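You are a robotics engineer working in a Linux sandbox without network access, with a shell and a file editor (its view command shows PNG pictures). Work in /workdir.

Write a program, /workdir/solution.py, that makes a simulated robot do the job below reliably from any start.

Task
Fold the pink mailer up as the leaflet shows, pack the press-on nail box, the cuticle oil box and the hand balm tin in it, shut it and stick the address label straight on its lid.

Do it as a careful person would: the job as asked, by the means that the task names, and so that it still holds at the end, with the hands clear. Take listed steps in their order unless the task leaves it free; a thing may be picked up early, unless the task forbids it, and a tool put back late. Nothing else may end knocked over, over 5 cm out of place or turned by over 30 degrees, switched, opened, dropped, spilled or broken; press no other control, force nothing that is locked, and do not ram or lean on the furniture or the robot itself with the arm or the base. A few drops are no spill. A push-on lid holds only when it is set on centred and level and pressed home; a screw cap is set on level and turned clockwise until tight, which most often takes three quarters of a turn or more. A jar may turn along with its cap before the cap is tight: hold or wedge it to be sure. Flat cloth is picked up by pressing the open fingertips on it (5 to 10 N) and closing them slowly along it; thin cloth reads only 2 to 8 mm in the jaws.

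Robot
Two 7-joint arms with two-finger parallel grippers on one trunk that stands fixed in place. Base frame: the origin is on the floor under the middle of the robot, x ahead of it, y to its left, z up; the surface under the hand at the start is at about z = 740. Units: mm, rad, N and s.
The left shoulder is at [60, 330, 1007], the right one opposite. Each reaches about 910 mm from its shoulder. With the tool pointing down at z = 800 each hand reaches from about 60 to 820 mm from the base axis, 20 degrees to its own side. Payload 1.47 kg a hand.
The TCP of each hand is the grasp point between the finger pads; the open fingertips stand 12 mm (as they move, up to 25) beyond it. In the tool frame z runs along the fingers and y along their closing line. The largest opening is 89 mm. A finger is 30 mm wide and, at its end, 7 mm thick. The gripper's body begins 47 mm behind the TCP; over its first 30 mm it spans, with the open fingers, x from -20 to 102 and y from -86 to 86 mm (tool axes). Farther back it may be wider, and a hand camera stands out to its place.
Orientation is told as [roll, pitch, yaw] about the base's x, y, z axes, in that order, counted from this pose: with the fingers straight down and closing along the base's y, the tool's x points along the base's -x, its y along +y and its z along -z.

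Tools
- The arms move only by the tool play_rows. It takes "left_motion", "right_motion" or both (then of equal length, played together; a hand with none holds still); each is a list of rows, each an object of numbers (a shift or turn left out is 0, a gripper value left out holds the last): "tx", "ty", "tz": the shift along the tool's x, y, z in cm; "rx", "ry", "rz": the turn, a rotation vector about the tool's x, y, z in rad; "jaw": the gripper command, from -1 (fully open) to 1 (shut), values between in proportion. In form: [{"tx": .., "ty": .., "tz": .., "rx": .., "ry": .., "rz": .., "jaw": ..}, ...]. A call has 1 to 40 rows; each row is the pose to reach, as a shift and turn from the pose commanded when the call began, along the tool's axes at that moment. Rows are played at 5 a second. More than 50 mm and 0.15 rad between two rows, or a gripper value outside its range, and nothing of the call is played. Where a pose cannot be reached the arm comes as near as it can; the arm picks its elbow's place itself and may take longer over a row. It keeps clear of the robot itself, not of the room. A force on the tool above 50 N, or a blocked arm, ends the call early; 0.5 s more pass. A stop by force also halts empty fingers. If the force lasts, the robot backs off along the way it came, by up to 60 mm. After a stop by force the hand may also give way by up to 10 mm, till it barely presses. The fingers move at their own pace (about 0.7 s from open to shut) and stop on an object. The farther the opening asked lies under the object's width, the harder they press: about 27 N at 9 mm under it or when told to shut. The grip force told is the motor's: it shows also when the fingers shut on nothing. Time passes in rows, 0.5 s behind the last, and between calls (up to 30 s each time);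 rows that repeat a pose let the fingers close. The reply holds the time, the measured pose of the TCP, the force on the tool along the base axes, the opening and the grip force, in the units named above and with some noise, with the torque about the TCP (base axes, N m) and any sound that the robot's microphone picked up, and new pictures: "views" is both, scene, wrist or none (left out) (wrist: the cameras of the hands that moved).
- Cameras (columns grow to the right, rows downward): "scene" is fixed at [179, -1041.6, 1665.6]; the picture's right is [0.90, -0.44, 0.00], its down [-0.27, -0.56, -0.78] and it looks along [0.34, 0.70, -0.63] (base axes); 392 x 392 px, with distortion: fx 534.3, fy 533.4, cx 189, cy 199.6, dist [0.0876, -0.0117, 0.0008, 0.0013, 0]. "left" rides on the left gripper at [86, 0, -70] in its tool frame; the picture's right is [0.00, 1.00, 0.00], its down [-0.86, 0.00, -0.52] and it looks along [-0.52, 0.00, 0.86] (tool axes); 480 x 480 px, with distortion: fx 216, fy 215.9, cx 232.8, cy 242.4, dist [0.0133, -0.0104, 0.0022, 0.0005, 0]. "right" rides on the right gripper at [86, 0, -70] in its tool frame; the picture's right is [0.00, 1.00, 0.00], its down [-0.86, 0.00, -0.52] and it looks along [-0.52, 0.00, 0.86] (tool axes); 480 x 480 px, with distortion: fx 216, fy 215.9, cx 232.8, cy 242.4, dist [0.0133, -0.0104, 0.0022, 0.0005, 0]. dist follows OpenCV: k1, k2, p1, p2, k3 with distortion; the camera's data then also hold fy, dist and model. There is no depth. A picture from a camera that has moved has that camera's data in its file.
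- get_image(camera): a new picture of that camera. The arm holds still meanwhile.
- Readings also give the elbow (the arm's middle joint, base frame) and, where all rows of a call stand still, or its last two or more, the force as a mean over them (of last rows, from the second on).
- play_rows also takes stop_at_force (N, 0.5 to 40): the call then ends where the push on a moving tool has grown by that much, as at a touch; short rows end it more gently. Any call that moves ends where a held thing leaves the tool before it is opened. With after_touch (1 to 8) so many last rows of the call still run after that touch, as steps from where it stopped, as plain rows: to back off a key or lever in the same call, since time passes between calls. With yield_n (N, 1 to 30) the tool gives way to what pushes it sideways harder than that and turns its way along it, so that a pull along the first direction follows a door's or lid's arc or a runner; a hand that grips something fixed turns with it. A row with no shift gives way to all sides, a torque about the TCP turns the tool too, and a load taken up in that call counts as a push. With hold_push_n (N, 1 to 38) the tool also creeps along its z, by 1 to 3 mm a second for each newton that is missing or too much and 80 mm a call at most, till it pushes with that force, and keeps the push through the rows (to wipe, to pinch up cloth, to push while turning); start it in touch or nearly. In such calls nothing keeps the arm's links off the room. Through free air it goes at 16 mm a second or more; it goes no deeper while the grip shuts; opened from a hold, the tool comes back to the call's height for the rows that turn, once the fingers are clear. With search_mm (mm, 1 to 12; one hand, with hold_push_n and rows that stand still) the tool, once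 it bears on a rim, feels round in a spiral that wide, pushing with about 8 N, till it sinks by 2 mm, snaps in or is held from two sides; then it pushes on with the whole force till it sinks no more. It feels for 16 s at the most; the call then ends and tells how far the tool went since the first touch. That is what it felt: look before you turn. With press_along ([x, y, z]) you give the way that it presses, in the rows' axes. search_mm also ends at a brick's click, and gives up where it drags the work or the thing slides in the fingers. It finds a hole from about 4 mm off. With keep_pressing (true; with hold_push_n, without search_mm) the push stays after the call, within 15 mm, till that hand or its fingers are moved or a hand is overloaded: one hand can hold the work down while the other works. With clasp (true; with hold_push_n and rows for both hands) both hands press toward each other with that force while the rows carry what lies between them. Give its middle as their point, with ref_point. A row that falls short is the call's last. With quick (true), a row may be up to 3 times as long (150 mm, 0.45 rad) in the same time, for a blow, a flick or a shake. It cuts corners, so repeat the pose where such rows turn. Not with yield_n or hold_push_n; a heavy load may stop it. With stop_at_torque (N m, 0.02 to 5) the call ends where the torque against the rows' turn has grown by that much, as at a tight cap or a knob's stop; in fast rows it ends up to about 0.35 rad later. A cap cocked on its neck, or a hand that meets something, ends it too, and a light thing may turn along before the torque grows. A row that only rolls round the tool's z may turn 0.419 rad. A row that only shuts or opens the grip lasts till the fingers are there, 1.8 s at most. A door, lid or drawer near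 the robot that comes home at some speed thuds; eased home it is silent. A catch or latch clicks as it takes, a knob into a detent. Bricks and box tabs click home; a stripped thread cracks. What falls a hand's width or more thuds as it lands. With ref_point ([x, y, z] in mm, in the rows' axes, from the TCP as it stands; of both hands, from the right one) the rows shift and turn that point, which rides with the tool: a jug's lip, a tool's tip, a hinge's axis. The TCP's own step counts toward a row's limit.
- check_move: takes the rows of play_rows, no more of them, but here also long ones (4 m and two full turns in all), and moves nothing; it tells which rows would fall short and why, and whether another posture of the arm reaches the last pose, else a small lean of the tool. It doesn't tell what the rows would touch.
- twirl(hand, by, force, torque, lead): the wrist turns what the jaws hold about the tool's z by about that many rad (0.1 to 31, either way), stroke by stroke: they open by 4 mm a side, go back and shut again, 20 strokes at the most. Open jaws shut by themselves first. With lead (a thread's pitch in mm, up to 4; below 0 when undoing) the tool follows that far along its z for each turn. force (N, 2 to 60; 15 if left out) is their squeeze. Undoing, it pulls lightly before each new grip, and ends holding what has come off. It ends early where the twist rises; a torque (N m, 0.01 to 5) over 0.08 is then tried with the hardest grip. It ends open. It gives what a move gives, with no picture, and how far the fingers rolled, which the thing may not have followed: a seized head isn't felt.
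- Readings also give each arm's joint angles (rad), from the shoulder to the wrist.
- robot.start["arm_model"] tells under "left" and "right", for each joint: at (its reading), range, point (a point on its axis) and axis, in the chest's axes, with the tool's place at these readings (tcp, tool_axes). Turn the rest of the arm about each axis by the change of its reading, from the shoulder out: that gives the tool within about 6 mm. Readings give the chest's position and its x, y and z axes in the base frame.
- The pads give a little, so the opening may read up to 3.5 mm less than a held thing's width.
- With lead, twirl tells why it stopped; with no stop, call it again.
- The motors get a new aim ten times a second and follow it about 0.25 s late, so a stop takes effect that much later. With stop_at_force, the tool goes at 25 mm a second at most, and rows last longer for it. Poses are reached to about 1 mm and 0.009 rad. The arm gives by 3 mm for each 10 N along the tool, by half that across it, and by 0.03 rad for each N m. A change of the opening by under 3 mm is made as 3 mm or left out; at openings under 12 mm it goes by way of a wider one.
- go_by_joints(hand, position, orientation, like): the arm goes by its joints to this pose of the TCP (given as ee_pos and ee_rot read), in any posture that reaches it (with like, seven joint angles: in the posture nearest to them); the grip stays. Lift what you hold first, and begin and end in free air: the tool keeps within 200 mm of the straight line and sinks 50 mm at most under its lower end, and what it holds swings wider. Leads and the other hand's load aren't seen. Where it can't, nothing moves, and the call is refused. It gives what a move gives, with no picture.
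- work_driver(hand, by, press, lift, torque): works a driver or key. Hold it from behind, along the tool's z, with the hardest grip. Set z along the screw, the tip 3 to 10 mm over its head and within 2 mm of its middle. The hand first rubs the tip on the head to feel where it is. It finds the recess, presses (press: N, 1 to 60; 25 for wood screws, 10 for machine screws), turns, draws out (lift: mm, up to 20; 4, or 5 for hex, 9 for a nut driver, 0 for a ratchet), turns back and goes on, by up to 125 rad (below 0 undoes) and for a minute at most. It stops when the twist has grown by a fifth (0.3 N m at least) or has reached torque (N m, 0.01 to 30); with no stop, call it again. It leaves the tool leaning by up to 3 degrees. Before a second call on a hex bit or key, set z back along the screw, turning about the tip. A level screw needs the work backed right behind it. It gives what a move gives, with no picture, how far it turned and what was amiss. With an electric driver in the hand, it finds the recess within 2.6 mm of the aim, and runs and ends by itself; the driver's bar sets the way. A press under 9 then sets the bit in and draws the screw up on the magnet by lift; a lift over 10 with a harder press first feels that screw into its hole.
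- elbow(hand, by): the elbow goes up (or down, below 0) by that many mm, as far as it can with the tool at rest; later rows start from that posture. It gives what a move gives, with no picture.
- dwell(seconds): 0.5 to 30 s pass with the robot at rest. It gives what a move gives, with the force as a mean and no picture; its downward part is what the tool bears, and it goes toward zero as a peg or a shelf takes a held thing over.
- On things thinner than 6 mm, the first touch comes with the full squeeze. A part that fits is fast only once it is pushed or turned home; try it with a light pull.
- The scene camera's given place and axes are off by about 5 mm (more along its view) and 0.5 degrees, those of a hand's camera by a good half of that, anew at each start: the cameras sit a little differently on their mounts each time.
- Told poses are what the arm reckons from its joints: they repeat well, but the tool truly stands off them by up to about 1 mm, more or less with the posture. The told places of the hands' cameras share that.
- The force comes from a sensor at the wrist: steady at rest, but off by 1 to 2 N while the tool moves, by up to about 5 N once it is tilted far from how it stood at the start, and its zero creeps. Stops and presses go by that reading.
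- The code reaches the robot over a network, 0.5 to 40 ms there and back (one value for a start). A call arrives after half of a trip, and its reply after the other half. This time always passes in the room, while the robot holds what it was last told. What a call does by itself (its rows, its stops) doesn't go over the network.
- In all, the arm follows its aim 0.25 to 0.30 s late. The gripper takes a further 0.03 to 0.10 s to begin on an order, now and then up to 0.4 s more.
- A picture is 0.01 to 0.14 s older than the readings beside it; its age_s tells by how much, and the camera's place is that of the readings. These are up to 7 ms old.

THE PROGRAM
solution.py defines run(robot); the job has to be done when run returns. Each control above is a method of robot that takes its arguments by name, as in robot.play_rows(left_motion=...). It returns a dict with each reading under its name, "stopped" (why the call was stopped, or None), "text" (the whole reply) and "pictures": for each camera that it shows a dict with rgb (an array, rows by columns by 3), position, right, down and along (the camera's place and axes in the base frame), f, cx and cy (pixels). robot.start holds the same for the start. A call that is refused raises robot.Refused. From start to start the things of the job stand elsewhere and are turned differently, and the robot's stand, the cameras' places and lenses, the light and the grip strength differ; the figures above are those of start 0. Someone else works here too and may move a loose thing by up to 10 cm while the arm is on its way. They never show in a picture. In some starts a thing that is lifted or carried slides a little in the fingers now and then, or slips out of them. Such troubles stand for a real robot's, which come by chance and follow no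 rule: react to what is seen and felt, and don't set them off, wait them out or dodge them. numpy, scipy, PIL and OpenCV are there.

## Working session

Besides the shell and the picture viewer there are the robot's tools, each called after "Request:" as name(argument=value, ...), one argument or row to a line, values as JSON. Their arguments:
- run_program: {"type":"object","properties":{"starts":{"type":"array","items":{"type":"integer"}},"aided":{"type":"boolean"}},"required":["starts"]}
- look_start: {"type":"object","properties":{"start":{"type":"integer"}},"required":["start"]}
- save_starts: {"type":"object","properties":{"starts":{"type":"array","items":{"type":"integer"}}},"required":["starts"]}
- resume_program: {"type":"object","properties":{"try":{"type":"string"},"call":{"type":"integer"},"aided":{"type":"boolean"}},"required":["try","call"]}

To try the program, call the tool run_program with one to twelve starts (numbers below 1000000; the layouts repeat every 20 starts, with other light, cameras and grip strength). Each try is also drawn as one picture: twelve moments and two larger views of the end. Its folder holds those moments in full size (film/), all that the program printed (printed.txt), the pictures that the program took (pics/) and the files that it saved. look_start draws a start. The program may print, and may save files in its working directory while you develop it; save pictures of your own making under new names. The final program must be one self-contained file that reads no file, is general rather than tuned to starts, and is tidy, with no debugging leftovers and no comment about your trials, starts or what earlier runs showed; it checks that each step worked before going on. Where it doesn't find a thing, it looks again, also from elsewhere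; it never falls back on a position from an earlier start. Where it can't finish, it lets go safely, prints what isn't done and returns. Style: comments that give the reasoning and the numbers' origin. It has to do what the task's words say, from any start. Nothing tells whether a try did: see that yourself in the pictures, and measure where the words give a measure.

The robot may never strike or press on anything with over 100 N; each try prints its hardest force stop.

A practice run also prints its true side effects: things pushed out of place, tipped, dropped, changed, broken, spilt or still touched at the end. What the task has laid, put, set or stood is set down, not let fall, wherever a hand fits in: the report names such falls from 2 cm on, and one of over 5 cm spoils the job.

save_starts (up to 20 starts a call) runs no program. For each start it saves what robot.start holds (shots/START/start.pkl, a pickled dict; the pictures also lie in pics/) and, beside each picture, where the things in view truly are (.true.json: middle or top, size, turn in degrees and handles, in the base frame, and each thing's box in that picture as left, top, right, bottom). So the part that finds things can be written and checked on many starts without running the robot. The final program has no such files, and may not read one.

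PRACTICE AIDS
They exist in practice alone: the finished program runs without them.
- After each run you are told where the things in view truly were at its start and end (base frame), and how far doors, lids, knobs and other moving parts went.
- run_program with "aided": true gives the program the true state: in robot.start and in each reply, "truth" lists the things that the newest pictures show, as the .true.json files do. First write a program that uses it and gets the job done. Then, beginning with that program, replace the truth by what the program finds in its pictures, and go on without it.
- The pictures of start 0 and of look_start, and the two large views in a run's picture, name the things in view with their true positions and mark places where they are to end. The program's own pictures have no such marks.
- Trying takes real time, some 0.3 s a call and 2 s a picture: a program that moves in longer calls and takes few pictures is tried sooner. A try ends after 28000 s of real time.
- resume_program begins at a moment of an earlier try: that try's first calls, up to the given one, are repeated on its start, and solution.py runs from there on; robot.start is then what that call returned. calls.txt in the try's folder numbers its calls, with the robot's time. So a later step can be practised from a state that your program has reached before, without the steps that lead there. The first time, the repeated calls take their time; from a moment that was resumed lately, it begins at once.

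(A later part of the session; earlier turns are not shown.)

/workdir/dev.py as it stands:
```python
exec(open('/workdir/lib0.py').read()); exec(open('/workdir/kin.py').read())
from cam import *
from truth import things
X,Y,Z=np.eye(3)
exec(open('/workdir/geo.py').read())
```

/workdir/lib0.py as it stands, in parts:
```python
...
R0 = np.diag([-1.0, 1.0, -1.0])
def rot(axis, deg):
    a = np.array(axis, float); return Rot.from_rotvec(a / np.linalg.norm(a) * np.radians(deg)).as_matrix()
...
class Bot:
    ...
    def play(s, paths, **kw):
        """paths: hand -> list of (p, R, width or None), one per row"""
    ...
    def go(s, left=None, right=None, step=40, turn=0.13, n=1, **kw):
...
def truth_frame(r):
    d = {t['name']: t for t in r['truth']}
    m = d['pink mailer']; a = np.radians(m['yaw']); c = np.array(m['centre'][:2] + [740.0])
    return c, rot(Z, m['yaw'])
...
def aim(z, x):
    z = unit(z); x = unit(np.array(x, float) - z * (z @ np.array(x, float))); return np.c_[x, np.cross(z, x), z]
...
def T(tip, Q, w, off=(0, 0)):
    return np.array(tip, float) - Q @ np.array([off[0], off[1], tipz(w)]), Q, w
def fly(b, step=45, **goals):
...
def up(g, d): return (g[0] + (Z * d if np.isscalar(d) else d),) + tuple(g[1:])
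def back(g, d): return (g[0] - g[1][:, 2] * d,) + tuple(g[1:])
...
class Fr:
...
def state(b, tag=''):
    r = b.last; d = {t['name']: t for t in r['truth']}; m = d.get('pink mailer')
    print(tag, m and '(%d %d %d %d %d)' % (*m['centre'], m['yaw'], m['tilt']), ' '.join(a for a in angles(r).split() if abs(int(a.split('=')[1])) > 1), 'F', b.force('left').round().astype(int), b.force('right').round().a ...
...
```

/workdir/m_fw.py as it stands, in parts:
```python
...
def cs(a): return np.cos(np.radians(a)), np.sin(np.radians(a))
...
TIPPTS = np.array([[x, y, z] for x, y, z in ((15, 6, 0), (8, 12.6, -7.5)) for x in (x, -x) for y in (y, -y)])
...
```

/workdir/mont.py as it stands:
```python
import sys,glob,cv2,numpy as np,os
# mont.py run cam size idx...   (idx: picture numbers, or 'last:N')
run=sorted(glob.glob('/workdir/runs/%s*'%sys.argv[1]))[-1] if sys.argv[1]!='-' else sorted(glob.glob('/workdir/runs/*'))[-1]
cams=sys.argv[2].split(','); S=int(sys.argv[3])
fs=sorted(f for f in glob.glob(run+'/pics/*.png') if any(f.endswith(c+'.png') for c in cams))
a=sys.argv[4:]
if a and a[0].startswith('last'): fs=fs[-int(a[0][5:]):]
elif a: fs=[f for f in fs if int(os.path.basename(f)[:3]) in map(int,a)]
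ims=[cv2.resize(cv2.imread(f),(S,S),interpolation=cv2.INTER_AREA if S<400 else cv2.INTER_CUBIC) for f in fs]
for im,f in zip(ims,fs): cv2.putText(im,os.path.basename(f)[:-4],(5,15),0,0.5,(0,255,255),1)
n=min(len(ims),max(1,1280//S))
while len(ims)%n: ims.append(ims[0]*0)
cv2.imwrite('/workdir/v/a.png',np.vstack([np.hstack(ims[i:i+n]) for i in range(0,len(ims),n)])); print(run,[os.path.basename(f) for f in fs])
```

Request:
resume_program(
  try="033_start0",
  call=126,
  aided=true,
)

```text
start 0: the program ran to its end; ended at 359 s after 37 calls; force stops 0; side effects: none; picture: runs/035_start0/film.png
truly, at the start (base frame, mm): pink mailer middle [543.0, -113.0, 741.0], turned -74.0 degrees; press-on nail box middle [511.0, 213.0, 748.0], turned -100.0 degrees; pink mailer inside top [546.0, -112.0, 743.0], turned -74.0 degrees; cuticle oil box middle [623.0, 210.0, 750.0], turned 48.0 degrees; hand balm tin middle [696.0, 126.0, 749.0], turned -86.0 degrees; address label middle [532.0, -436.0, 815.0], turned -99.0 degrees; pink mailer right outer wall middle [579.0, -236.0, 741.0], turned to -0.0 degrees (shut 90.0, open 0.0); pink mailer right front ear middle [493.0, -254.0, 741.0], turned to -0.0 degrees (shut 90.0, open 0.0); pink mailer right wall top middle [588.0, -267.0, 741.0], turned to 0.0 degrees (shut 90.0, open 0.0); pink mailer right inner wall middle [597.0, -298.0, 741.0], turned to 0.0 degrees (shut 90.0, open 0.0); pink mailer right back ear middle [660.0, -205.0, 741.0], turned to 0.0 degrees (shut 90.0, open 0.0); pink mailer front wall middle [458.0, -138.0, 741.0], turned to 0.0 degrees (shut 90.0, open 0.0); label feeder middle [583.0, -443.0, 777.0], turned -99.0 degrees; pink mailer back wall middle [628.0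, -88.0, 741.0], turned to -0.0 degrees (shut 90.0, open 0.0); pink mailer left inner wall middle [488.0, 72.0, 741.0], turned to 0.0 degrees (shut 90.0, open 0.0); pink mailer left wall top middle [497.0, 41.0, 741.0], turned to 0.0 degrees (shut 90.0, open 0.0)
truly, at the end (base frame, mm): pink mailer middle [452.0, 14.0, 741.0], turned -90.0 degrees; press-on nail box middle [458.0, 65.0, 751.0], turned 0.0 degrees; pink mailer inside top [456.0, 14.0, 743.0], turned -90.0 degrees; cuticle oil box middle [453.0, 14.0, 753.0], turned -180.0 degrees; hand balm tin middle [448.0, -34.0, 752.0], turned 59.0 degrees; address label middle [532.0, -436.0, 815.0], turned -99.0 degrees; pink mailer tuck flap middle [516.0, 14.0, 941.0], turned to 0.1 degrees (shut 90.0, open 0.0); pink mailer lid middle [514.0, 14.0, 858.0], turned to -1.1 degrees (shut 90.0, open 0.0); pink mailer right lid wing middle [513.0, -95.0, 859.0], turned to 0.4 degrees (shut 90.0, open 0.0); pink mailer right wall top middle [452.0, -81.0, 801.0], turned to 81.0 degrees (shut 90.0, open 0.0); pink mailer left lid wing middle [514.0, 123.0, 859.0], turned to -1.4 degrees (shut 90.0, open 0.0); pink mailer right inner wall middle [452.0, -77.0, 773.0], turned to 98.2 degrees (shut 90.0, open 0.0); pink mailer right outer wall middle [452.0, -84.0, 771.0], turned to 89.6 degrees (shut 90.0, open 0.0); pink mailer front wall middle [392.0, 14.0, 771.0], turned to 89.2 degrees (shut 90.0, open 0.0); pink mailer left wall top middle [452.0, 109.0, 801.0], turned to 86.2 degrees (shut 90.0, open 0.0); pink mailer back wall middle [511.0, 14.0, 771.0], turned to 89.2 degrees (shut 90.0, open 0.0)
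truly, parts that move: pink mailer right outer wall turns from 90 (shut) to 0 (open) degrees: -0 at the start, -0 to 89.6 on the way, 89.6 at the end; pink mailer right front ear turns from 90 (shut) to 0 (open) degrees: -0 at the start, -0 to 89.5 on the way, 89.5 at the end; pink mailer right wall top turns from 90 (shut) to 0 (open) degrees: 0 at the start, 0 to 81 on the way, 81 at the end; pink mailer right inner wall turns from 90 (shut) to 0 (open) degrees: 0 at the start, 0 to 98.2 on the way, 98.2 at the end; pink mailer right back ear turns from 90 (shut) to 0 (open) degrees: 0 at the start, 0 to 0 on the way, 0 at the end; pink mailer front wall turns from 90 (shut) to 0 (open) degrees: 0 at the start, 0 to 89.2 on the way, 89.2 at the end; pink mailer back wall turns from 90 (shut) to 0 (open) degrees: -0 at the start, -0 to 89.2 on the way, 89.2 at the end; pink mailer left inner wall turns from 90 (shut) to 0 (open) degrees: 0 at the start, 0 to 93.1 on the way, 93.1 at the end
press-on nail box 51.5 7.2
down [-0.9  1.7 -0.1] [-0.5 -0.2 -0.1]
 (451 13 741 -90 0) FW=89 LBE=90 LIW=93 LOW=90 LWT=86 RWT=81 F [0 0 0] [0 0 0] w 57.9 0.0
    press-on nail box [-35.   7.  11.] 0.0 0
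    cuticle oil box [-197.  172.   10.] 48.0 0
    hand balm tin [-113.  245.    9.] -86.0 0
    address label [449.  81.  75.] -99.0 0
cuticle oil box 25.6 9.2
down [ 0.7 -0.6 -0. ] [-0.6 -0.2  1. ]
 (452 15 741 -90 0) BW=89 FW=89 LIW=93 LWT=86 RIW=98 RWT=81 F [0 0 0] [0 0 0] w 32.0 0.0
    press-on nail box [-52.   7.  11.] 0.0 0
    cuticle oil box [-2.  2. 13.] 180.0 0
    hand balm tin [-113.  245.    9.] -86.0 0
    address label [449.  81.  75.] -99.0 0
hand balm tin 49.6 15.6
down [-0.3 -0.4  0. ] [-0.3 -0.2  0.6]
 (452 14 741 -90 0) BW=89 FW=89 LWT=86 RIW=98 ROW=90 RWT=81 F [0 0 0] [0 0 0] w 55.7 0.0
    press-on nail box [-52.   7.  11.] 0.0 0
    cuticle oil box [-1.  2. 13.] -180.0 0
    hand balm tin [47. -3. 12.] 59.0 0
    address label [449.  81.  75.] -99.0 0
```

```bash
cd /workdir; tail -1 runs/035_start0/calls.txt; cat >> m_fw.py <<'EOF'
LV, LW = 61.5, 60.3
def sideQ(s, lean=45): return aim([-s * cs(lean)[1], 0, -cs(lean)[0]], s * X)
def wingp(e, s, r=32, w=128):
    c, sn = cs(e); t = s * X * c - Y * sn; m = s * X * sn + Y * c; Q = sideQ(s)
    return T(np.array([s * 87.5, LV, w]) + t * r + m * (1.3 + (-(TIPPTS @ Q.T) @ m).max()), Q, 0)
def wing(b, s, h, F, top=160):
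    W = lambda e: F(wingp(e, s))
    fly(b, **{h: up(W(-25), F.M @ np.array([s * 60, 0, 60]))}); b.go(**{h: W(-25)})
    b.play({h: [W(e) for e in list(range(-10, top, 12)) + [top, top]]}, views='both'); state(b, 'wing over')
    b.play({h: [W(e) for e in range(top - 20, 59, -20)]}); b.go(**{h: up(b.cmd[h], F.M @ np.array([s * 50, 0, 50]))}, views='both'); state(b, 'wing')
def jaws(front, rear, w, Q, u=0):
    return T([u, (front + rear) / 2, w], Q, rear - front)
def flapfold(b, h, s, F):
    Q = aim(-Z, s * X); K = np.array([LV + 0.5, LW + 114])
    def P(e, r=32):
        c, sn = cs(e); t = np.array([-sn, c]); m = np.array([c, sn])
        pts = np.array([[0, 0], [-6, 0], [-12.6, 7.5]]); p = K + t * r + m * (1.3 + (-pts @ m).max())
        return F(jaws(p[0], p[0] + 70, p[1], Q, s * 10))
    fly(b, **{h: up(P(-20), 50)}); b.go(**{h: P(-20)})
    b.play({h: [P(e) for e in range(-10, 151, 10)]}, views='both'); state(b, 'flap')
    b.go(**{h: F(jaws(K[0] - 17, K[0] + 4, K[1] - 28, Q, s * 10))}, n=1); 
EOF
python3 - <<'EOF'
s=open('/workdir/m_fw.py').read()
s=s.replace("""    b.go(**{h: F(jaws(K[0] - 17, K[0] + 4, K[1] - 28, Q, s * 10))}, n=1); 
""","""    b.play({h: [F(jaws(K[0] - 17, K[0] + x, K[1] - 28, Q, s * 10)) for x in (45, 36, 28, 20, 12, 5, 2)]}); state(b, 'flap2')
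    b.play({h: [F(jaws(K[0] - x, K[0] + y, K[1] - 28, Q, s * 10)) for x, y in ((12, 1.5), (7, 1.3), (2, -2), (2, -2), (2, -2))]}, views='both'); state(b, 'flap3')
def cage(al, s, out=0):
    Q = aim(-Z, s * X); c, sn = cs(al); K = np.array([59.5 - 114 * c, LW + 114 * sn]); a = np.interp(al, [30, 90], [50, 28])
    rear = K + a * np.array([c, -sn]) + 1.3 * np.array([sn, c])
    return jaws(K[0] - 4 - out, rear[0], rear[1], Q, s * 10)
""")
open('/workdir/m_fw.py','w').write(s)
EOF
cat > m_exp.py <<'EOF'
def run(robot):
    b = Bot(robot)
    F = Fr(*truth_frame(b.last))
    H = lambda w: F(T([74, LV, 122], sideQ(1), 0))[:2] + (w,)
    fly(b, right=back(H(40), 90), left=(np.array([480, 250, 1020.]), rot(Z, 270) @ R0, 0)); b.go(right=H(40)); b.go(right=H(0), n=5, views='both'); state(b, 'hold')
    wing(b, -1, 'left', F)
    b.go(left=up(b.cmd['left'], 90))
    flapfold(b, 'left', -1, F)
    b.go(right=H(40), n=4); b.go(right=back(H(40), 90)); state(b, 'released')
    wing(b, 1, 'right', F)
    for a0, a1 in ((85, 60), (55, 40), (35, 25)):
        b.play({'left': [F(cage(a, -1)) for a in range(a0, a1 - 1, -5)]}, views='both'); state(b, 'cage %d' % a1)
    b.play({'left': [F(cage(a, -1, 20 - a)) for a in (20, 15, 10)]}, views='both'); state(b, 'cage 10')
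    b.play({'left': [F(cage(a, -1, 10)) for a in (8, 6, 4, 2, 1, 0)]}, views='both', stop_at_force=20); state(b, 'cage 0')
    b.go(left=up(b.cmd['left'], 60), step=5, views='both'); state(b, 'free')
EOF
cat lib0.py m_fw.py m_exp.py > solution.py
```

```text
163 358.8 s play_rows
```

Request:
resume_program(
  try="035_start0",
  call=163,
  aided=true,
)

```text
start 0: the program ran to its end; ended at 420 s after 27 calls; force stops 1, the hardest at 55 N; side effects: nail mailer on the floor; no balm on the floor; picture: runs/036_start0/film.png
truly, at the start (base frame, mm): pink mailer middle [543.0, -113.0, 741.0], turned -74.0 degrees; press-on nail box middle [511.0, 213.0, 748.0], turned -100.0 degrees; pink mailer inside top [546.0, -112.0, 743.0], turned -74.0 degrees; cuticle oil box middle [623.0, 210.0, 750.0], turned 48.0 degrees; hand balm tin middle [696.0, 126.0, 749.0], turned -86.0 degrees; address label middle [532.0, -436.0, 815.0], turned -99.0 degrees; pink mailer right outer wall middle [579.0, -236.0, 741.0], turned to -0.0 degrees (shut 90.0, open 0.0); pink mailer right front ear middle [493.0, -254.0, 741.0], turned to -0.0 degrees (shut 90.0, open 0.0); pink mailer right wall top middle [588.0, -267.0, 741.0], turned to 0.0 degrees (shut 90.0, open 0.0); pink mailer right inner wall middle [597.0, -298.0, 741.0], turned to 0.0 degrees (shut 90.0, open 0.0); pink mailer right back ear middle [660.0, -205.0, 741.0], turned to 0.0 degrees (shut 90.0, open 0.0); pink mailer front wall middle [458.0, -138.0, 741.0], turned to 0.0 degrees (shut 90.0, open 0.0); label feeder middle [583.0, -443.0, 777.0], turned -99.0 degrees; pink mailer back wall middle [628.0, -88.0, 741.0], turned to -0.0 degrees (shut 90.0, open 0.0); pink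 mailer left inner wall middle [488.0, 72.0, 741.0], turned to 0.0 degrees (shut 90.0, open 0.0); pink mailer left wall top middle [497.0, 41.0, 741.0], turned to 0.0 degrees (shut 90.0, open 0.0)
truly, at the end (base frame, mm): pink mailer middle [584.0, -47.0, 69.0], turned 12.0 degrees; address label middle [532.0, -436.0, 815.0], turned -99.0 degrees; label feeder middle [583.0, -443.0, 777.0], turned -99.0 degrees
truly, parts that move: pink mailer right outer wall turns from 90 (shut) to 0 (open) degrees: -0 at the start, -0 to 89.6 on the way, 89.6 at the end; pink mailer right front ear turns from 90 (shut) to 0 (open) degrees: -0 at the start, -0 to 89.5 on the way, 89.5 at the end; pink mailer right wall top turns from 90 (shut) to 0 (open) degrees: 0 at the start, 0 to 81 on the way, 81 at the end; pink mailer right inner wall turns from 90 (shut) to 0 (open) degrees: 0 at the start, 0 to 98.2 on the way, 98.2 at the end; pink mailer right back ear turns from 90 (shut) to 0 (open) degrees: 0 at the start, 0 to 89.5 on the way, 89.5 at the end; pink mailer front wall turns from 90 (shut) to 0 (open) degrees: 0 at the start, 0 to 89.5 on the way, 89.5 at the end; pink mailer back wall turns from 90 (shut) to 0 (open) degrees: -0 at the start, -0 to 91.3 on the way, 91.3 at the end; pink mailer left inner wall turns from 90 (shut) to 0 (open) degrees: 0 at the start, 0 to 93.1 on the way, 84.8 at the end
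hold (453 13 742 -90 0) BW=89 FW=89 LWT=86 RIW=98 ROW=90 RWT=81 F [0 0 0] [0 0 0] w 0.0 2.9
wing over (456 13 742 -91 0) LIW=93 LLW=152 LOW=90 LWT=86 RIW=98 ROW=90 RWT=81 F [-2  2 -1] [ 2 -2  0] w 0.0 3.2
wing (454 14 742 -90 0) BW=90 LLW=78 LWT=86 RFE=90 RIW=98 ROW=90 RWT=81 F [0 0 0] [1 0 0] w 0.0 2.9
flap (458 13 742 -92 1) BW=90 LIW=93 LLW=78 LWT=86 RIW=98 ROW=90 RWT=81 TF=70 F [-6  0  9] [ 4 -1  1] w 75.2 3.2
flap2 (457 15 741 -91 0) BW=90 LIW=93 LLW=78 LWT=86 RIW=98 ROW=90 RWT=81 TF=77 F [2 0 6] [-1 -1  1] w 32.3 3.2
flap3 (458 14 742 -91 0) BW=90 LIW=93 LLW=78 LWT=86 RIW=98 ROW=90 RWT=81 TF=78 F [-4  1  9] [4 0 0] w 32.3 3.2
released (458 14 742 -91 0) BW=90 LIW=93 LLW=78 LOW=90 LWT=86 RIW=98 RWT=81 TF=78 F [-2  1  8] [0 0 0] w 32.3 40.0
wing over (451 30 741 -106 0) BW=91 LIW=93 LLW=78 LWT=86 L=11 RIW=98 RLW=5 ROW=90 RWT=81 TF=62 F [0 0 2] [ 0 -1  0] w 32.8 0.0
wing (451 30 741 -106 0) BW=91 FW=90 LIW=93 LLW=78 LOW=90 LWT=86 L=12 RLW=5 RWT=81 TF=62 F [0 1 3] [0 0 1] w 32.8 0.0
cage 60 (437 24 743 -106 2) BW=91 FW=90 LIW=93 LLW=78 LOW=90 LWT=86 L=26 RLW=5 RWT=81 TF=70 F [1 1 4] [ 0 -1  0] w 32.8 0.0
cage 40 (418 23 744 -107 3) BW=91 FW=90 LIW=84 LLW=78 LOW=89 LWT=96 L=29 RLW=4 ROW=90 RWT=81 TF=53 F [ 6  5 32] [0 0 0] w 43.2 0.0
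   ! stopped in row 3 (left hand): the force on the tool passed its limit at 55 N (the readings are from after the stop); the commanded pose is now the measured one
cage 25 (402 26 746 -106 10) BW=91 FW=90 LIW=85 LLW=78 LOW=90 LWT=95 L=22 RLW=4 ROW=90 RWT=81 TF=45 F [0 0 2] [ 0 -1  0] w 68.5 0.0
   ! heard: thud, thud, thud
cage 10 (574 -41 68 6 97)  F [0 0 0] [ 0 -1  0] w 63.7 0.0
cage 0 (584 -47 69 12 99)  F [0 0 0] [ 0 -1  0] w 63.7 0.0
free (584 -47 69 12 99)  F [0 0 0] [1 0 1] w 63.7 0.0
```

```bash
cd /workdir; python3 mont.py 036 left 320 | cut -c1-300; cut -c1-220 runs/036_start0/log.txt | sed -n 22,45p; cat runs/036_start0/calls.txt | tail -28 | head -16
```

```text
/workdir/runs/036_start0 ['207_left.png', '213_left.png', '215_left.png', '219_left.png', '221_left.png', '229_left.png', '230_left.png', '231_left.png', '232_left.png', '233_left.png', '234_left.png']
t=379.4 ['left'] rows=2 ["left joints allow a turn about the tool's z of: [5.585, -2.094]"]
    left p [493.  196.4 935.4] err [ 0.5 -0.1  0.1] rerr [ 0.3 -0.4 -0.2] F [-0.1  0.  -0.4] q [-87.  41.  94. 133.   5.  45.  92.]
    right p [513.1 -77.4 879. ] err [-0.4 -0.1 -0.3] rerr [-0.1 -0.1  0. ] F [0.7 0.1 0.4] q [ 72.  25. -63. 124.  79.  67.  53.]
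t=380.5 ['left'] rows=3 ["left joints allow a turn about the tool's z of: [5.585, -1.745]"]
    left p [ 492.7  196.2 1026.5] err [ 0.2 -0.3  1.2] rerr [ 0.4 -0.4 -0.1] F [ 0.3  0.4 -0.3] q [-95.  39. 107. 126.   7.  56.  98.]
    right p [513.2 -77.7 879. ] err [-0.3 -0.4 -0.3] rerr [-0.1 -0.1 -0.1] F [ 0.5 -0.3  0.3] q [ 72.  25. -63. 124.  79.  67.  53.]
t=383.0 ['left'] rows=6 ["left joints allow a turn about the tool's z of: [5.76, -0.698]"]
    left p [ 575.2   24.8 1007.1] err [ 0.5  0.8 -0.3] rerr [-0.  -0.1 -0. ] F [-0.3  0.3  0.1] q [ -6.  35.  54.  76. -28.  83. 136.]
    right p [513.3 -77.7 879. ] err [-0.2 -0.4 -0.3] rerr [-0.1 -0.1  0. ] F [ 0.5 -0.4  0.4] q [ 72.  25. -63. 124.  79.  67.  53.]
t=384.7 ['left'] rows=2 ["left joints allow a turn about the tool's z of: [5.76, -0.698]"]
    left p [574.5  23.7 957.7] err [-0.2 -0.3  0.3] rerr [ 0.1 -0.1 -0. ] F [-0.2  0.3  0. ] q [ -8.  36.  54.  83. -30.  76. 138.]
    right p [513.3 -77.7 879. ] err [-0.2 -0.4 -0.3] rerr [-0.1 -0.1  0. ] F [ 0.4 -0.4  0.3] q [ 72.  25. -63. 124.  79.  67.  53.]
t=388.6 ['left'] rows=17 ["left joints allow a turn about the tool's z of: [5.76, -0.698]"]
    left p [529.6  20.7 910.4] err [-2.3 -3.3  4.7] rerr [ 0.1  0.1 -0.2] F [-5.8  0.3  8.7] q [-12.  32.  55.  98. -28.  65. 142.]
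    right p [515.6 -80.  878.7] err [ 2.1 -2.7 -0.6] rerr [-0.   0.1 -1.1] F [ 4.5 -0.8  0.7] q [ 72.  25. -63. 124.  79.  67.  53.]
t=390.6 ['left'] rows=7 ["left joints allow a turn about the tool's z of: [5.934, -0.698]"]
    left p [508.5  23.1 915.7] err [ 2.  -0.9  4.4] rerr [-0.1 -0.4 -0.2] F [2.3 0.  5.7] q [-14.  27.  57. 104. -26.  63. 142.]
    right p [513.1 -77.8 879. ] err [-0.4 -0.5 -0.3] rerr [-0.  -0.6 -0.2] F [-0.7 -1.1  0.6] q [ 72.  24. -63. 124.  79.  67.  52.]
t=397.1 ['left'] rows=5 ["left joints allow a turn about the tool's z of: [5.934, -0.698]"]
    left p [510.9  22.5 915.6] err [-1.1 -1.5  4.8] rerr [-0.  -0.3 -0.4] F [-4.1  1.3  8.8] q [-15.  28.  58. 103. -27.  64. 142.]
    right p [514.5 -77.9 879. ] err [ 1.  -0.6 -0.3] rerr [-0.  -0.1 -0.5] F [3.6 0.5 0.4] q [ 72.  25. -63. 124.  79.  67.  53.]
t=398.9 ['right'] rows=4 ["right joints allow a turn about the tool's z of: [2.094, -4.014]"]
    left p [511.7  22.8 915.6] err [-0.3 -1.2  4.8] rerr [-0.  -0.3 -0.4] F [-1.4  0.3  8. ] q [-15.  28.  58. 103. -27.  64. 142.]
    right p [513.6 -77.7 879. ] err [ 0.1 -0.4 -0.3] rerr [-0.  -0.1 -0. ] F [ 0.4 -0.4  0.5] q [ 72.  25. -63. 124.  79.  67.  53.]
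163 358.8 s play_rows
164 366.5 s play_rows
165 367.8 s play_rows
166 369.8 s play_rows
167 371.6 s play_rows
168 372.8 s play_rows
169 376.7 s play_rows
170 378.3 s play_rows
171 379.4 s play_rows
172 380.5 s play_rows
173 383.0 s play_rows
174 384.7 s play_rows
175 388.6 s play_rows
176 390.6 s play_rows
177 397.1 s play_rows
178 398.9 s play_rows
```

View /workdir/v/a.png

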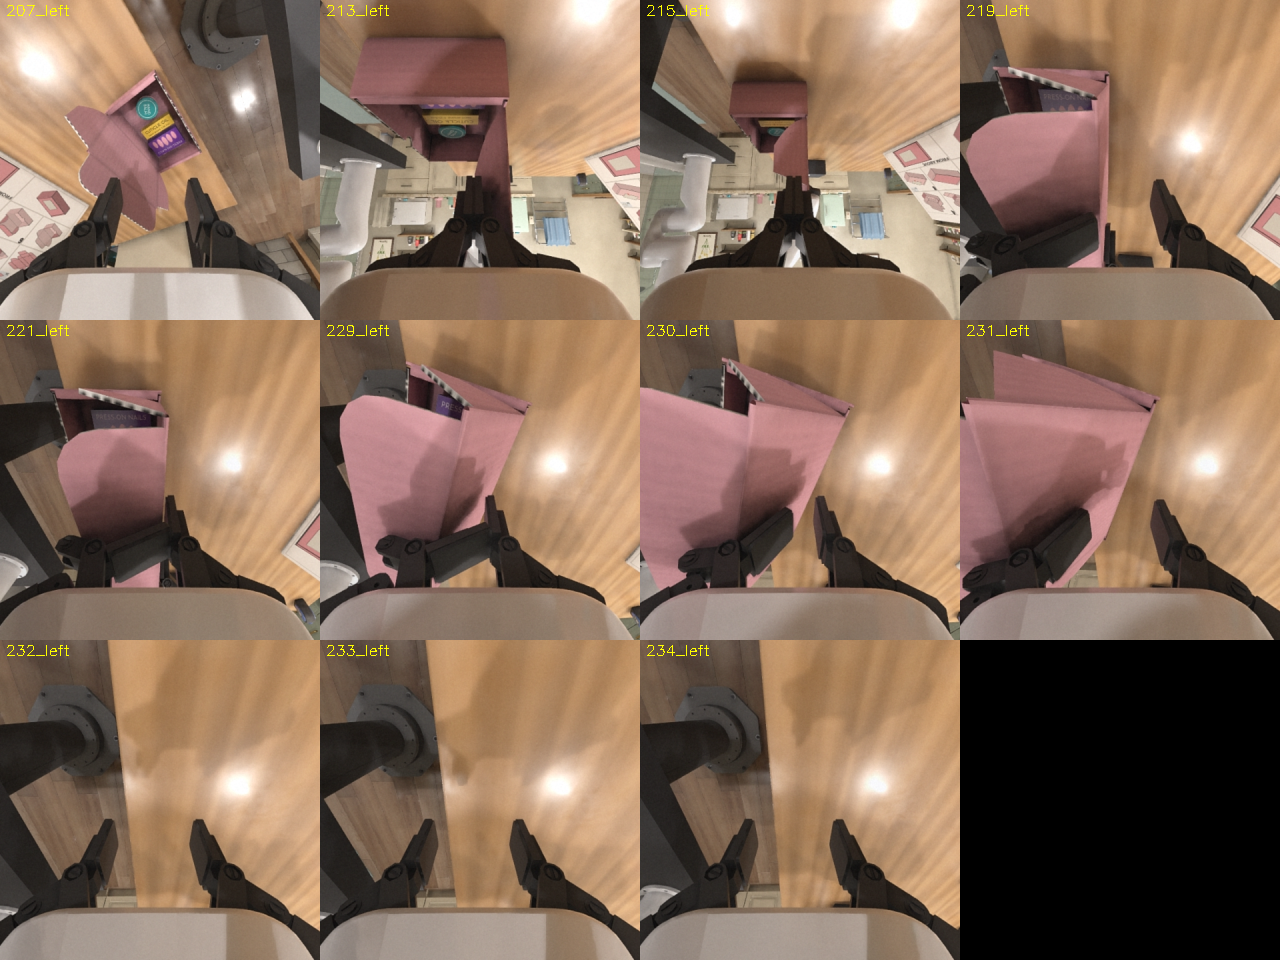

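```bash
cd /workdir; python3 - <<'EOF'
s=open('/workdir/m_fw.py').read()
i=s.index('def flapfold'); j=s.index('def cage')
s=s[:i]+'''def flapfold(b, h, s, F):
    Q = aim(-Z, s * X); K = np.array([s * 10, LV + 0.5, LW + 114])
    def P(e, r=34):
        c, sn = cs(e); t = np.array([0, -sn, c]); m = np.array([0, c, sn])
        return F(T(K + t * r + m * (1.3 + (-(TIPPTS @ Q.T) @ m).max()), Q, 0))
    fly(b, **{h: up(P(-20), 50)}); b.go(**{h: P(-20)})
    b.play({h: [P(e) for e in list(range(-10, 161, 10)) + [160]]}, views='both'); state(b, 'flap')
    b.play({h: [P(e) for e in range(140, 59, -20)]}); b.go(**{h: up(b.cmd[h], 30)}, views='both'); state(b, 'flap rest')
def flappinch(b, h, s, F):
    K = np.array([s * 10, LV + 0.5, LW + 114])
    def P(e, tilt, gap, r=32):
        Q = aim(rot(X, -tilt) @ -Z, s * X); c, sn = cs(e); y = rot(X, -tilt) @ Y
        front = K + np.array([0, -sn, c]) * r + 1.3 * np.array([0, c, sn])
        w = (K + Y * gap - front) @ y if tilt == 0 else (K[1] + gap - front[1]) / y[1]
        return F(T(front + y * w / 2, Q, w))
    fly(b, **{h: up(P(70, 25, 15), 30)}); b.go(**{h: P(70, 25, 15)})
    b.play({h: [P(e, np.interp(e, [100, 150], [25, 0]), np.interp(e, [100, 150], [15, 4])) for e in range(80, 161, 8)]}, views='both'); state(b, 'pinch1')
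    g = F(T(K + [0, -1.5, -30], aim(-Z, s * X), 0))
    b.go(**{h: g}, n=5, views='both'); state(b, 'pinch2')
'''+s[j:]
open('/workdir/m_fw.py','w').write(s)
EOF
cat > m_exp.py <<'EOF'
def run(robot):
    b = Bot(robot)
    F = Fr([451, 14, 740], rot(Z, -90))
    H = lambda w: F(T([74, LV, 122], sideQ(1), 0))[:2] + (w,)
    flapfold(b, 'left', -1, F)
    flappinch(b, 'left', -1, F)
    b.go(right=H(40), n=4); b.go(right=back(H(40), 90)); state(b, 'released')
    wing(b, 1, 'right', F, 168)
    for a0, a1 in ((85, 60), (55, 40), (35, 25)):
        b.play({'left': [F(cage(a, -1)) for a in range(a0, a1 - 1, -5)]}, views='both'); state(b, 'cage %d' % a1)
    b.play({'left': [F(cage(a, -1, 20 - a)) for a in (20, 15, 10)]}, views='both'); state(b, 'cage 10')
    b.play({'left': [F(cage(a, -1, 10)) for a in (8, 6, 4, 2, 1, 0)]}, views='both', stop_at_force=20); state(b, 'cage 0')
    b.go(left=up(b.cmd['left'], 60), step=5, views='both'); state(b, 'free')
EOF
cat lib0.py m_fw.py m_exp.py > solution.py
```

```text
(no output)
```

Request:
resume_program(
  try="036_start0",
  call=172,
  aided=true,
)

```text
start 0: the program ran to its end; ended at 419 s after 22 calls; force stops 1, the hardest at 54 N; side effects: none; picture: runs/037_start0/film.png
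truly, at the start (base frame, mm): pink mailer middle [543.0, -113.0, 741.0], turned -74.0 degrees; press-on nail box middle [511.0, 213.0, 748.0], turned -100.0 degrees; pink mailer inside top [546.0, -112.0, 743.0], turned -74.0 degrees; cuticle oil box middle [623.0, 210.0, 750.0], turned 48.0 degrees; hand balm tin middle [696.0, 126.0, 749.0], turned -86.0 degrees; address label middle [532.0, -436.0, 815.0], turned -99.0 degrees; pink mailer right outer wall middle [579.0, -236.0, 741.0], turned to -0.0 degrees (shut 90.0, open 0.0); pink mailer right front ear middle [493.0, -254.0, 741.0], turned to -0.0 degrees (shut 90.0, open 0.0); pink mailer right wall top middle [588.0, -267.0, 741.0], turned to 0.0 degrees (shut 90.0, open 0.0); pink mailer right inner wall middle [597.0, -298.0, 741.0], turned to 0.0 degrees (shut 90.0, open 0.0); pink mailer right back ear middle [660.0, -205.0, 741.0], turned to 0.0 degrees (shut 90.0, open 0.0); pink mailer front wall middle [458.0, -138.0, 741.0], turned to 0.0 degrees (shut 90.0, open 0.0); label feeder middle [583.0, -443.0, 777.0], turned -99.0 degrees; pink mailer back wall middle [628.0, -88.0, 741.0], turned to -0.0 degrees (shut 90.0, open 0.0); pink mailer left inner wall middle [488.0, 72.0, 741.0], turned to 0.0 degrees (shut 90.0, open 0.0); pink mailer left wall top middle [497.0, 41.0, 741.0], turned to 0.0 degrees (shut 90.0, open 0.0)
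truly, at the end (base frame, mm): pink mailer middle [414.0, 5.0, 742.0], turned -90.0 degrees; press-on nail box middle [417.0, 69.0, 752.0], turned 0.0 degrees; pink mailer inside top [418.0, 5.0, 743.0], turned -90.0 degrees; cuticle oil box middle [417.0, 29.0, 753.0], turned -179.0 degrees; hand balm tin middle [401.0, -11.0, 752.0], turned 52.0 degrees; address label middle [532.0, -436.0, 815.0], turned -99.0 degrees; pink mailer tuck flap middle [422.0, 5.0, 900.0], turned to 103.9 degrees (shut 90.0, open 0.0); pink mailer lid middle [458.0, 5.0, 856.0], turned to 12.3 degrees (shut 90.0, open 0.0); pink mailer left lid wing middle [438.0, 99.0, 853.0], turned to 72.8 degrees (shut 90.0, open 0.0); pink mailer right lid wing middle [455.0, -103.0, 857.0], turned to 10.1 degrees (shut 90.0, open 0.0); pink mailer left wall top middle [414.0, 101.0, 800.0], turned to 95.0 degrees (shut 90.0, open 0.0); pink mailer back wall middle [473.0, 6.0, 771.0], turned to 91.3 degrees (shut 90.0, open 0.0); pink mailer right wall top middle [414.0, -90.0, 801.0], turned to 82.4 degrees (shut 90.0, open 0.0); pink mailer front wall middle [355.0, 5.0, 771.0], turned to 89.5 degrees (shut 90.0, open 0.0); pink mailer left inner wall middle [414.0, 97.0, 771.0], turned to 84.4 degrees (shut 90.0, open 0.0); pink mailer left outer wall middle [414.0, 104.0, 771.0], turned to 89.6 degrees (shut 90.0, open 0.0)
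truly, parts that move: pink mailer right outer wall turns from 90 (shut) to 0 (open) degrees: -0 at the start, -0 to 89.6 on the way, 89.6 at the end; pink mailer right front ear turns from 90 (shut) to 0 (open) degrees: -0 at the start, -0 to 89.5 on the way, 89.5 at the end; pink mailer right wall top turns from 90 (shut) to 0 (open) degrees: 0 at the start, 0 to 82.4 on the way, 82.4 at the end; pink mailer right inner wall turns from 90 (shut) to 0 (open) degrees: 0 at the start, 0 to 98.2 on the way, 98.1 at the end; pink mailer right back ear turns from 90 (shut) to 0 (open) degrees: 0 at the start, 0 to 0 on the way, 0 at the end; pink mailer front wall turns from 90 (shut) to 0 (open) degrees: 0 at the start, 0 to 89.5 on the way, 89.5 at the end; pink mailer back wall turns from 90 (shut) to 0 (open) degrees: -0 at the start, -0 to 91.3 on the way, 91.3 at the end; pink mailer left inner wall turns from 90 (shut) to 0 (open) degrees: 0 at the start, 0 to 93.1 on the way, 84.4 at the end
flap (454 13 742 -90 1) BW=90 LLW=78 LWT=86 RFE=90 RIW=98 ROW=90 RWT=81 TF=153 F [-4  0  6] [3 0 0] w 0.0 3.2
flap rest (454 14 742 -90 0) BW=90 FW=89 LLW=78 LWT=86 RIW=98 ROW=90 RWT=81 TF=79 F [0 0 0] [0 0 0] w 0.0 2.9
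pinch1 (455 14 742 -90 0) BW=90 LLW=78 LWT=86 RFE=90 RIW=98 ROW=90 RWT=81 TF=155 F [-2  0  4] [ 2 -2  0] w 16.8 3.2
pinch2 (455 14 742 -91 0) BW=90 LLW=78 LWT=86 RFE=90 RIW=98 ROW=90 RWT=81 TF=155 F [-6  1  6] [ 4 -1  0] w 16.3 3.2
released (471 -37 769 -92 17) BW=91 LLW=78 LWT=86 L=8 RFE=90 RIW=98 ROW=90 RWT=81 TF=172 F [ 1 -6 21] [ 0 -1  1] w 8.0 40.0
wing over (452 26 751 -110 6) BW=91 LLW=78 LWT=86 RFE=90 RIW=98 RLW=23 ROW=90 RWT=81 TF=172 F [-2 20 15] [  1 -24  -4] w 18.4 0.0
wing (459 3 745 -90 2) BW=91 LBE=90 LIW=93 LLW=78 LOW=90 LWT=86 L=2 RLW=14 RWT=81 TF=172 F [ 0  0 -1] [ 0 -1  0] w 7.7 0.0
cage 60 (446 6 741 -90 0) BW=91 FW=90 LBE=90 LIW=93 LLW=78 LWT=86 L=22 RLW=14 RWT=81 TF=145 F [2 0 4] [ 0 -1  0] w 25.9 0.0
cage 40 (425 6 741 -90 0) BW=91 FW=90 LBE=90 LIW=92 LLW=74 LOW=90 LWT=88 L=24 RLW=12 TF=141 F [2 0 6] [0 0 0] w 41.6 0.0
cage 25 (415 6 741 -90 0) BW=91 FW=90 LBE=90 LIW=92 LLW=74 LOW=90 LWT=88 L=24 RLW=12 TF=138 F [ 3  1 13] [0 0 0] w 49.6 0.0
cage 10 (415 6 742 -90 0) BW=91 FW=90 LBE=90 LIW=83 LLW=74 LOW=89 LWT=96 L=29 RLW=10 TF=124 F [ 1 10 41] [0 0 0] w 63.7 0.0
   ! stopped in row 3 (left hand): the force on the tool passed its limit at 54 N (the readings are from after the stop); the commanded pose is now the measured one
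cage 0 (415 5 742 -90 0) BW=91 FW=90 LBE=90 LIW=84 LLW=73 LOW=90 LWT=95 L=27 RLW=10 TF=125 F [1 2 5] [0 0 0] w 63.7 0.0
free (414 5 742 -90 0) BW=91 FW=90 LIW=84 LLW=73 LOW=90 LWT=95 L=12 RLW=10 RWT=82 TF=104 F [0 0 0] [0 0 0] w 63.7 0.0
```

```bash
cd /workdir; python3 mont.py 037 left,right 320 | cut -c1-400; cat runs/037_start0/calls.txt | tail -23 | head -14
```

```text
/workdir/runs/037_start0 ['222_left.png', '224_left.png', '227_left.png', '228_left.png', '233_right.png', '235_right.png', '236_left.png', '237_left.png', '238_left.png', '239_left.png', '240_left.png', '241_left.png']
172 380.5 s play_rows
173 382.2 s play_rows
174 383.2 s play_rows
175 387.5 s play_rows
176 389.1 s play_rows
177 389.8 s play_rows
178 391.3 s play_rows
179 392.2 s play_rows
180 395.4 s play_rows
181 397.2 s play_rows
182 399.0 s play_rows
183 400.2 s play_rows
184 401.5 s play_rows
185 402.6 s play_rows
```

View /workdir/v/a.png

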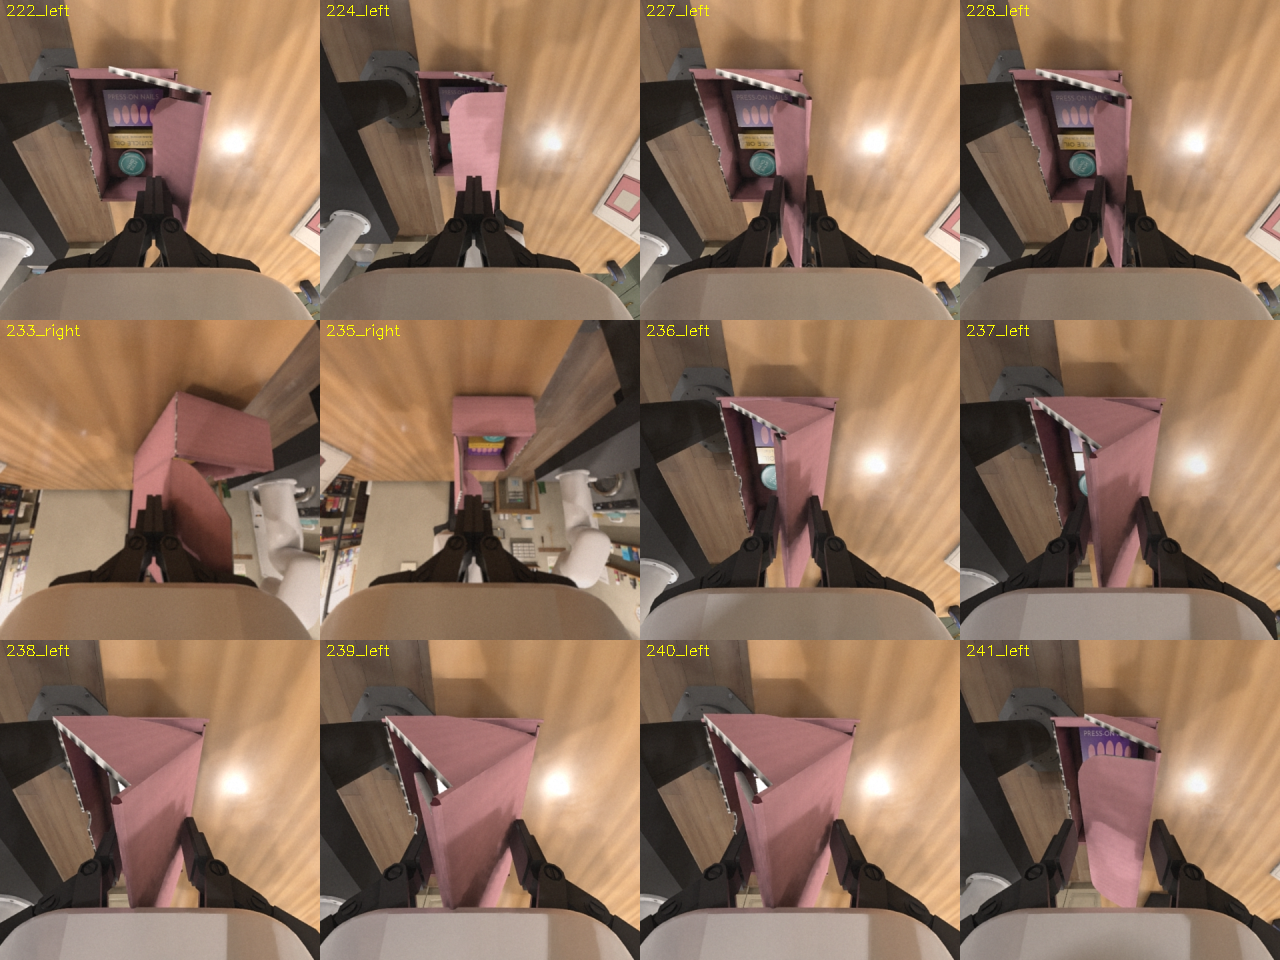

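```bash
cd /workdir; cat >> m_fw.py <<'EOF'
def wingpinch(b, h, s, F, w=122):
    K = np.array([s * 87.5, LV, w])
    def P(e, tilt, gap, r=26):
        Q = rot(Z, s * tilt) @ sideQ(s); c, sn = cs(e); y = rot(Z, s * tilt) @ Y; m = s * X * sn + Y * c
        front = K + (s * X * c - Y * sn) * r + m * (1.3 + 15 * abs(Q[:, 0] @ m))
        o = (K[1] + gap - front[1]) / y[1]
        return F(T(front + y * o / 2, Q, o))
    fly(b, **{h: back(P(65, 25, 18), 70)}); b.go(**{h: P(65, 25, 18)})
    b.play({h: [P(e, np.interp(e, [100, 150], [25, 0]), np.interp(e, [100, 150], [18, 4])) for e in range(72, 161, 8)]}, views='both'); state(b, 'pinch1')
    g = F(T(K + [-s * 24, -2, 0], sideQ(s), 0))
    b.go(**{h: g}, n=5, views='both'); state(b, 'pinch2')
    return lambda: (b.play({h: [P(e, 0, 8) for e in range(160, 59, -20)]}), b.go(**{h: back(b.cmd[h], 60)}))
def cage2(al, tf, s, r=34, out=0):
    c, sn = cs(al); K = np.array([s * 10, 59.5 - 114 * c, LW + 114 * sn]); tilt = max(0, al - tf / 2) * 0.7
    Q = aim(rot(X, -tilt) @ -Z, s * X); y = rot(X, -tilt) @ Y; cf, sf = cs(al - tf)
    front = K + r * np.array([0, -cf, sf]) + 1.3 * np.array([0, sf, cf]) - Y * out
    n = np.array([0, sn, c]); o = (1.3 - (front - K) @ n) / (y @ n)
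    return T(front + y * o / 2, Q, o)
EOF
cat > m_exp.py <<'EOF'
def run(robot):
    b = Bot(robot)
    F = Fr([451, 14, 740], rot(Z, -90))
    H = lambda w: F(T([74, LV, 122], sideQ(1), 0))[:2] + (w,)
    b.go(left=up(b.cmd['left'], np.array([0, 150, 30])))
    offl = wingpinch(b, 'left', -1, F)
    b.go(right=H(30), n=4); b.go(right=back(H(30), 90)); state(b, 'released')
    wing(b, 1, 'right', F, 160)
    offr = wingpinch(b, 'right', 1, F)
    offr(); offl(); b.go(left=up(b.cmd['left'], 100), right=up(b.cmd['right'], np.array([0, -80, 60])), views='both'); state(b, 'creased')
EOF
cat lib0.py m_fw.py m_exp.py > solution.py; python3 - <<'EOF'
exec(open('/workdir/dev.py').read()); exec(open('/workdir/m_fw.py').read())
for al,tf in ((90,70),(80,80),(70,88),(60,95),(50,102),(40,108),(30,112),(25,112),(20,108)):
    for r in (34,26,18):
        g=cage2(al,tf,-1,r); print(al,tf,r,g[0],round(g[2]),end=' | ')
    print()
EOF
```

```text
90 70 34 [-10.   59.1 192.5] 42 | 90 70 26 [-10.   63.4 193.5] 32 | 90 70 18 [-10.   67.4 194.1] 23 | 
80 80 34 [-10.   36.  184.2] 44 | 80 80 26 [-10.   40.1 187.4] 34 | 80 80 18 [-10.   43.9 190.2] 24 | 
70 88 34 [-10.   16.3 173.2] 45 | 70 88 26 [-10.   19.4 178.3] 35 | 70 88 18 [-10.   22.4 182.9] 24 | 
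60 95 34 [-10.   -0.2 160. ] 45 | 60 95 26 [-10.    1.4 166.5] 35 | 60 95 18 [-10.    3.  172.4] 25 | 
50 102 34 [-10.  -13.  144.8] 45 | 50 102 26 [-10.  -13.2 152.1] 35 | 50 102 18 [-10.  -13.4 159.1] 25 | 
40 108 34 [-10.  -15.3 124.6] 53 | 40 108 26 [-10.  -18.2 133.6] 41 | 40 108 18 [-10.  -21.1 142. ] 29 | 
30 112 34 [-10.  -11.9 103.1] 67 | 30 112 26 [-10.  -18.2 113.9] 52 | 30 112 18 [-10.  -24.5 123.7] 37 | 
25 112 34 [-10.   -7.5  90.5] 79 | 25 112 26 [-10.  -15.8 103.1] 61 | 25 112 18 [-10.  -24.2 113.9] 44 | 
20 108 34 [-10.   -0.4  73. ] 100 | 20 108 26 [-10.  -11.2  89.7] 77 | 20 108 18 [-10. -22. 103.] 55 | 
```

Request:
resume_program(
  try="037_start0",
  call=177,
  aided=true,
)

```text
start 0: the program ran to its end; ended at 429 s after 21 calls; force stops 0; side effects: none; picture: runs/038_start0/film.png
truly, at the start (base frame, mm): pink mailer middle [543.0, -113.0, 741.0], turned -74.0 degrees; press-on nail box middle [511.0, 213.0, 748.0], turned -100.0 degrees; pink mailer inside top [546.0, -112.0, 743.0], turned -74.0 degrees; cuticle oil box middle [623.0, 210.0, 750.0], turned 48.0 degrees; hand balm tin middle [696.0, 126.0, 749.0], turned -86.0 degrees; address label middle [532.0, -436.0, 815.0], turned -99.0 degrees; pink mailer right outer wall middle [579.0, -236.0, 741.0], turned to -0.0 degrees (shut 90.0, open 0.0); pink mailer right front ear middle [493.0, -254.0, 741.0], turned to -0.0 degrees (shut 90.0, open 0.0); pink mailer right wall top middle [588.0, -267.0, 741.0], turned to 0.0 degrees (shut 90.0, open 0.0); pink mailer right inner wall middle [597.0, -298.0, 741.0], turned to 0.0 degrees (shut 90.0, open 0.0); pink mailer right back ear middle [660.0, -205.0, 741.0], turned to 0.0 degrees (shut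 90.0, open 0.0); pink mailer front wall middle [458.0, -138.0, 741.0], turned to 0.0 degrees (shut 90.0, open 0.0); label feeder middle [583.0, -443.0, 777.0], turned -99.0 degrees; pink mailer back wall middle [628.0, -88.0, 741.0], turned to -0.0 degrees (shut 90.0, open 0.0); pink mailer left inner wall middle [488.0, 72.0, 741.0], turned to 0.0 degrees (shut 90.0, open 0.0); pink mailer left wall top middle [497.0, 41.0, 741.0], turned to 0.0 degrees (shut 90.0, open 0.0)
truly, at the end (base frame, mm): pink mailer middle [453.0, 18.0, 741.0], turned -89.0 degrees; press-on nail box middle [456.0, 69.0, 751.0], turned 2.0 degrees; pink mailer inside top [457.0, 18.0, 743.0], turned -89.0 degrees; cuticle oil box middle [453.0, 18.0, 753.0], turned -178.0 degrees; hand balm tin middle [447.0, -30.0, 752.0], turned 60.0 degrees; address label middle [532.0, -436.0, 815.0], turned -99.0 degrees; pink mailer left lid wing middle [489.0, 100.0, 859.0], turned to 103.6 degrees (shut 90.0, open 0.0); pink mailer tuck flap middle [487.0, 18.0, 920.0], turned to 78.5 degrees (shut 90.0, open 0.0); pink mailer right lid wing middle [493.0, -64.0, 859.0], turned to 100.9 degrees (shut 90.0, open 0.0); pink mailer lid middle [512.0, 19.0, 858.0], turned to -0.6 degrees (shut 90.0, open 0.0); pink mailer left wall top middle [450.0, 113.0, 801.0], turned to 86.2 degrees (shut 90.0, open 0.0); pink mailer right wall top middle [455.0, -78.0, 801.0], turned to 81.0 degrees (shut 90.0, open 0.0); pink mailer right outer wall middle [455.0, -81.0, 771.0], turned to 89.6 degrees (shut 90.0, open 0.0); pink mailer left outer wall middle [450.0, 116.0, 771.0], turned to 89.5 degrees (shut 90.0, open 0.0); pink mailer left inner wall middle [450.0, 109.0, 772.0], turned to 93.1 degrees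 (shut 90.0, open 0.0); pink mailer right inner wall middle [455.0, -74.0, 773.0], turned to 98.2 degrees (shut 90.0, open 0.0)
truly, parts that move: pink mailer right outer wall turns from 90 (shut) to 0 (open) degrees: -0 at the start, -0 to 89.6 on the way, 89.6 at the end; pink mailer right front ear turns from 90 (shut) to 0 (open) degrees: -0 at the start, -0 to 89.5 on the way, 89.5 at the end; pink mailer right wall top turns from 90 (shut) to 0 (open) degrees: 0 at the start, 0 to 81 on the way, 81 at the end; pink mailer right inner wall turns from 90 (shut) to 0 (open) degrees: 0 at the start, 0 to 98.2 on the way, 98.2 at the end; pink mailer right back ear turns from 90 (shut) to 0 (open) degrees: 0 at the start, 0 to 0 on the way, 0 at the end; pink mailer front wall turns from 90 (shut) to 0 (open) degrees: 0 at the start, 0 to 89.4 on the way, 89.4 at the end; pink mailer back wall turns from 90 (shut) to 0 (open) degrees: -0 at the start, -0 to 90.2 on the way, 90.2 at the end; pink mailer left inner wall turns from 90 (shut) to 0 (open) degrees: 0 at the start, 0 to 93.1 on the way, 93.1 at the end
pinch1 (455 13 742 -90 0) LIW=93 LLW=156 LOW=90 LWT=86 RIW=98 ROW=90 RWT=81 TF=78 F [-1  1  0] [ 1 -2  0] w 17.6 3.2
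pinch2 (454 12 742 -90 0) LIW=93 LLW=172 LOW=90 LWT=86 RIW=98 ROW=90 RWT=81 TF=78 F [-1  2  0] [ 1 -3  0] w 7.2 3.2
released (455 11 741 -89 0) BW=90 LFE=90 LIW=93 LLW=172 LOW=90 LWT=86 RWT=81 TF=78 F [0 0 0] [0 0 0] w 7.2 30.1
wing over (455 11 742 -89 0) LBE=90 LIW=93 LLW=172 LWT=86 RIW=98 RLW=152 ROW=90 RWT=81 TF=78 F [1 1 0] [-1 -2  0] w 7.2 0.0
wing (456 10 742 -88 0) BW=90 LFE=90 LIW=93 LLW=172 LOW=90 LWT=86 RLW=77 RWT=81 TF=78 F [ 0  0 -1] [-1  0  1] w 7.2 0.0
pinch1 (455 12 742 -89 0) LIW=93 LLW=172 LOW=90 LWT=86 RIW=98 RLW=155 ROW=90 RWT=81 TF=78 F [0 2 0] [ 1 -3  0] w 7.2 17.6
pinch2 (453 13 741 -90 0) LIW=93 LLW=172 LOW=90 LWT=86 RIW=98 RLW=172 ROW=90 RWT=81 TF=78 F [-1  3 -1] [ 1 -5  2] w 7.2 7.7
creased (453 18 741 -89 0) LIW=93 LLW=104 LOW=90 LWT=86 RIW=98 RLW=101 ROW=90 RWT=81 TF=78 F [ 0  0 -1] [0 0 0] w 24.8 24.8
```

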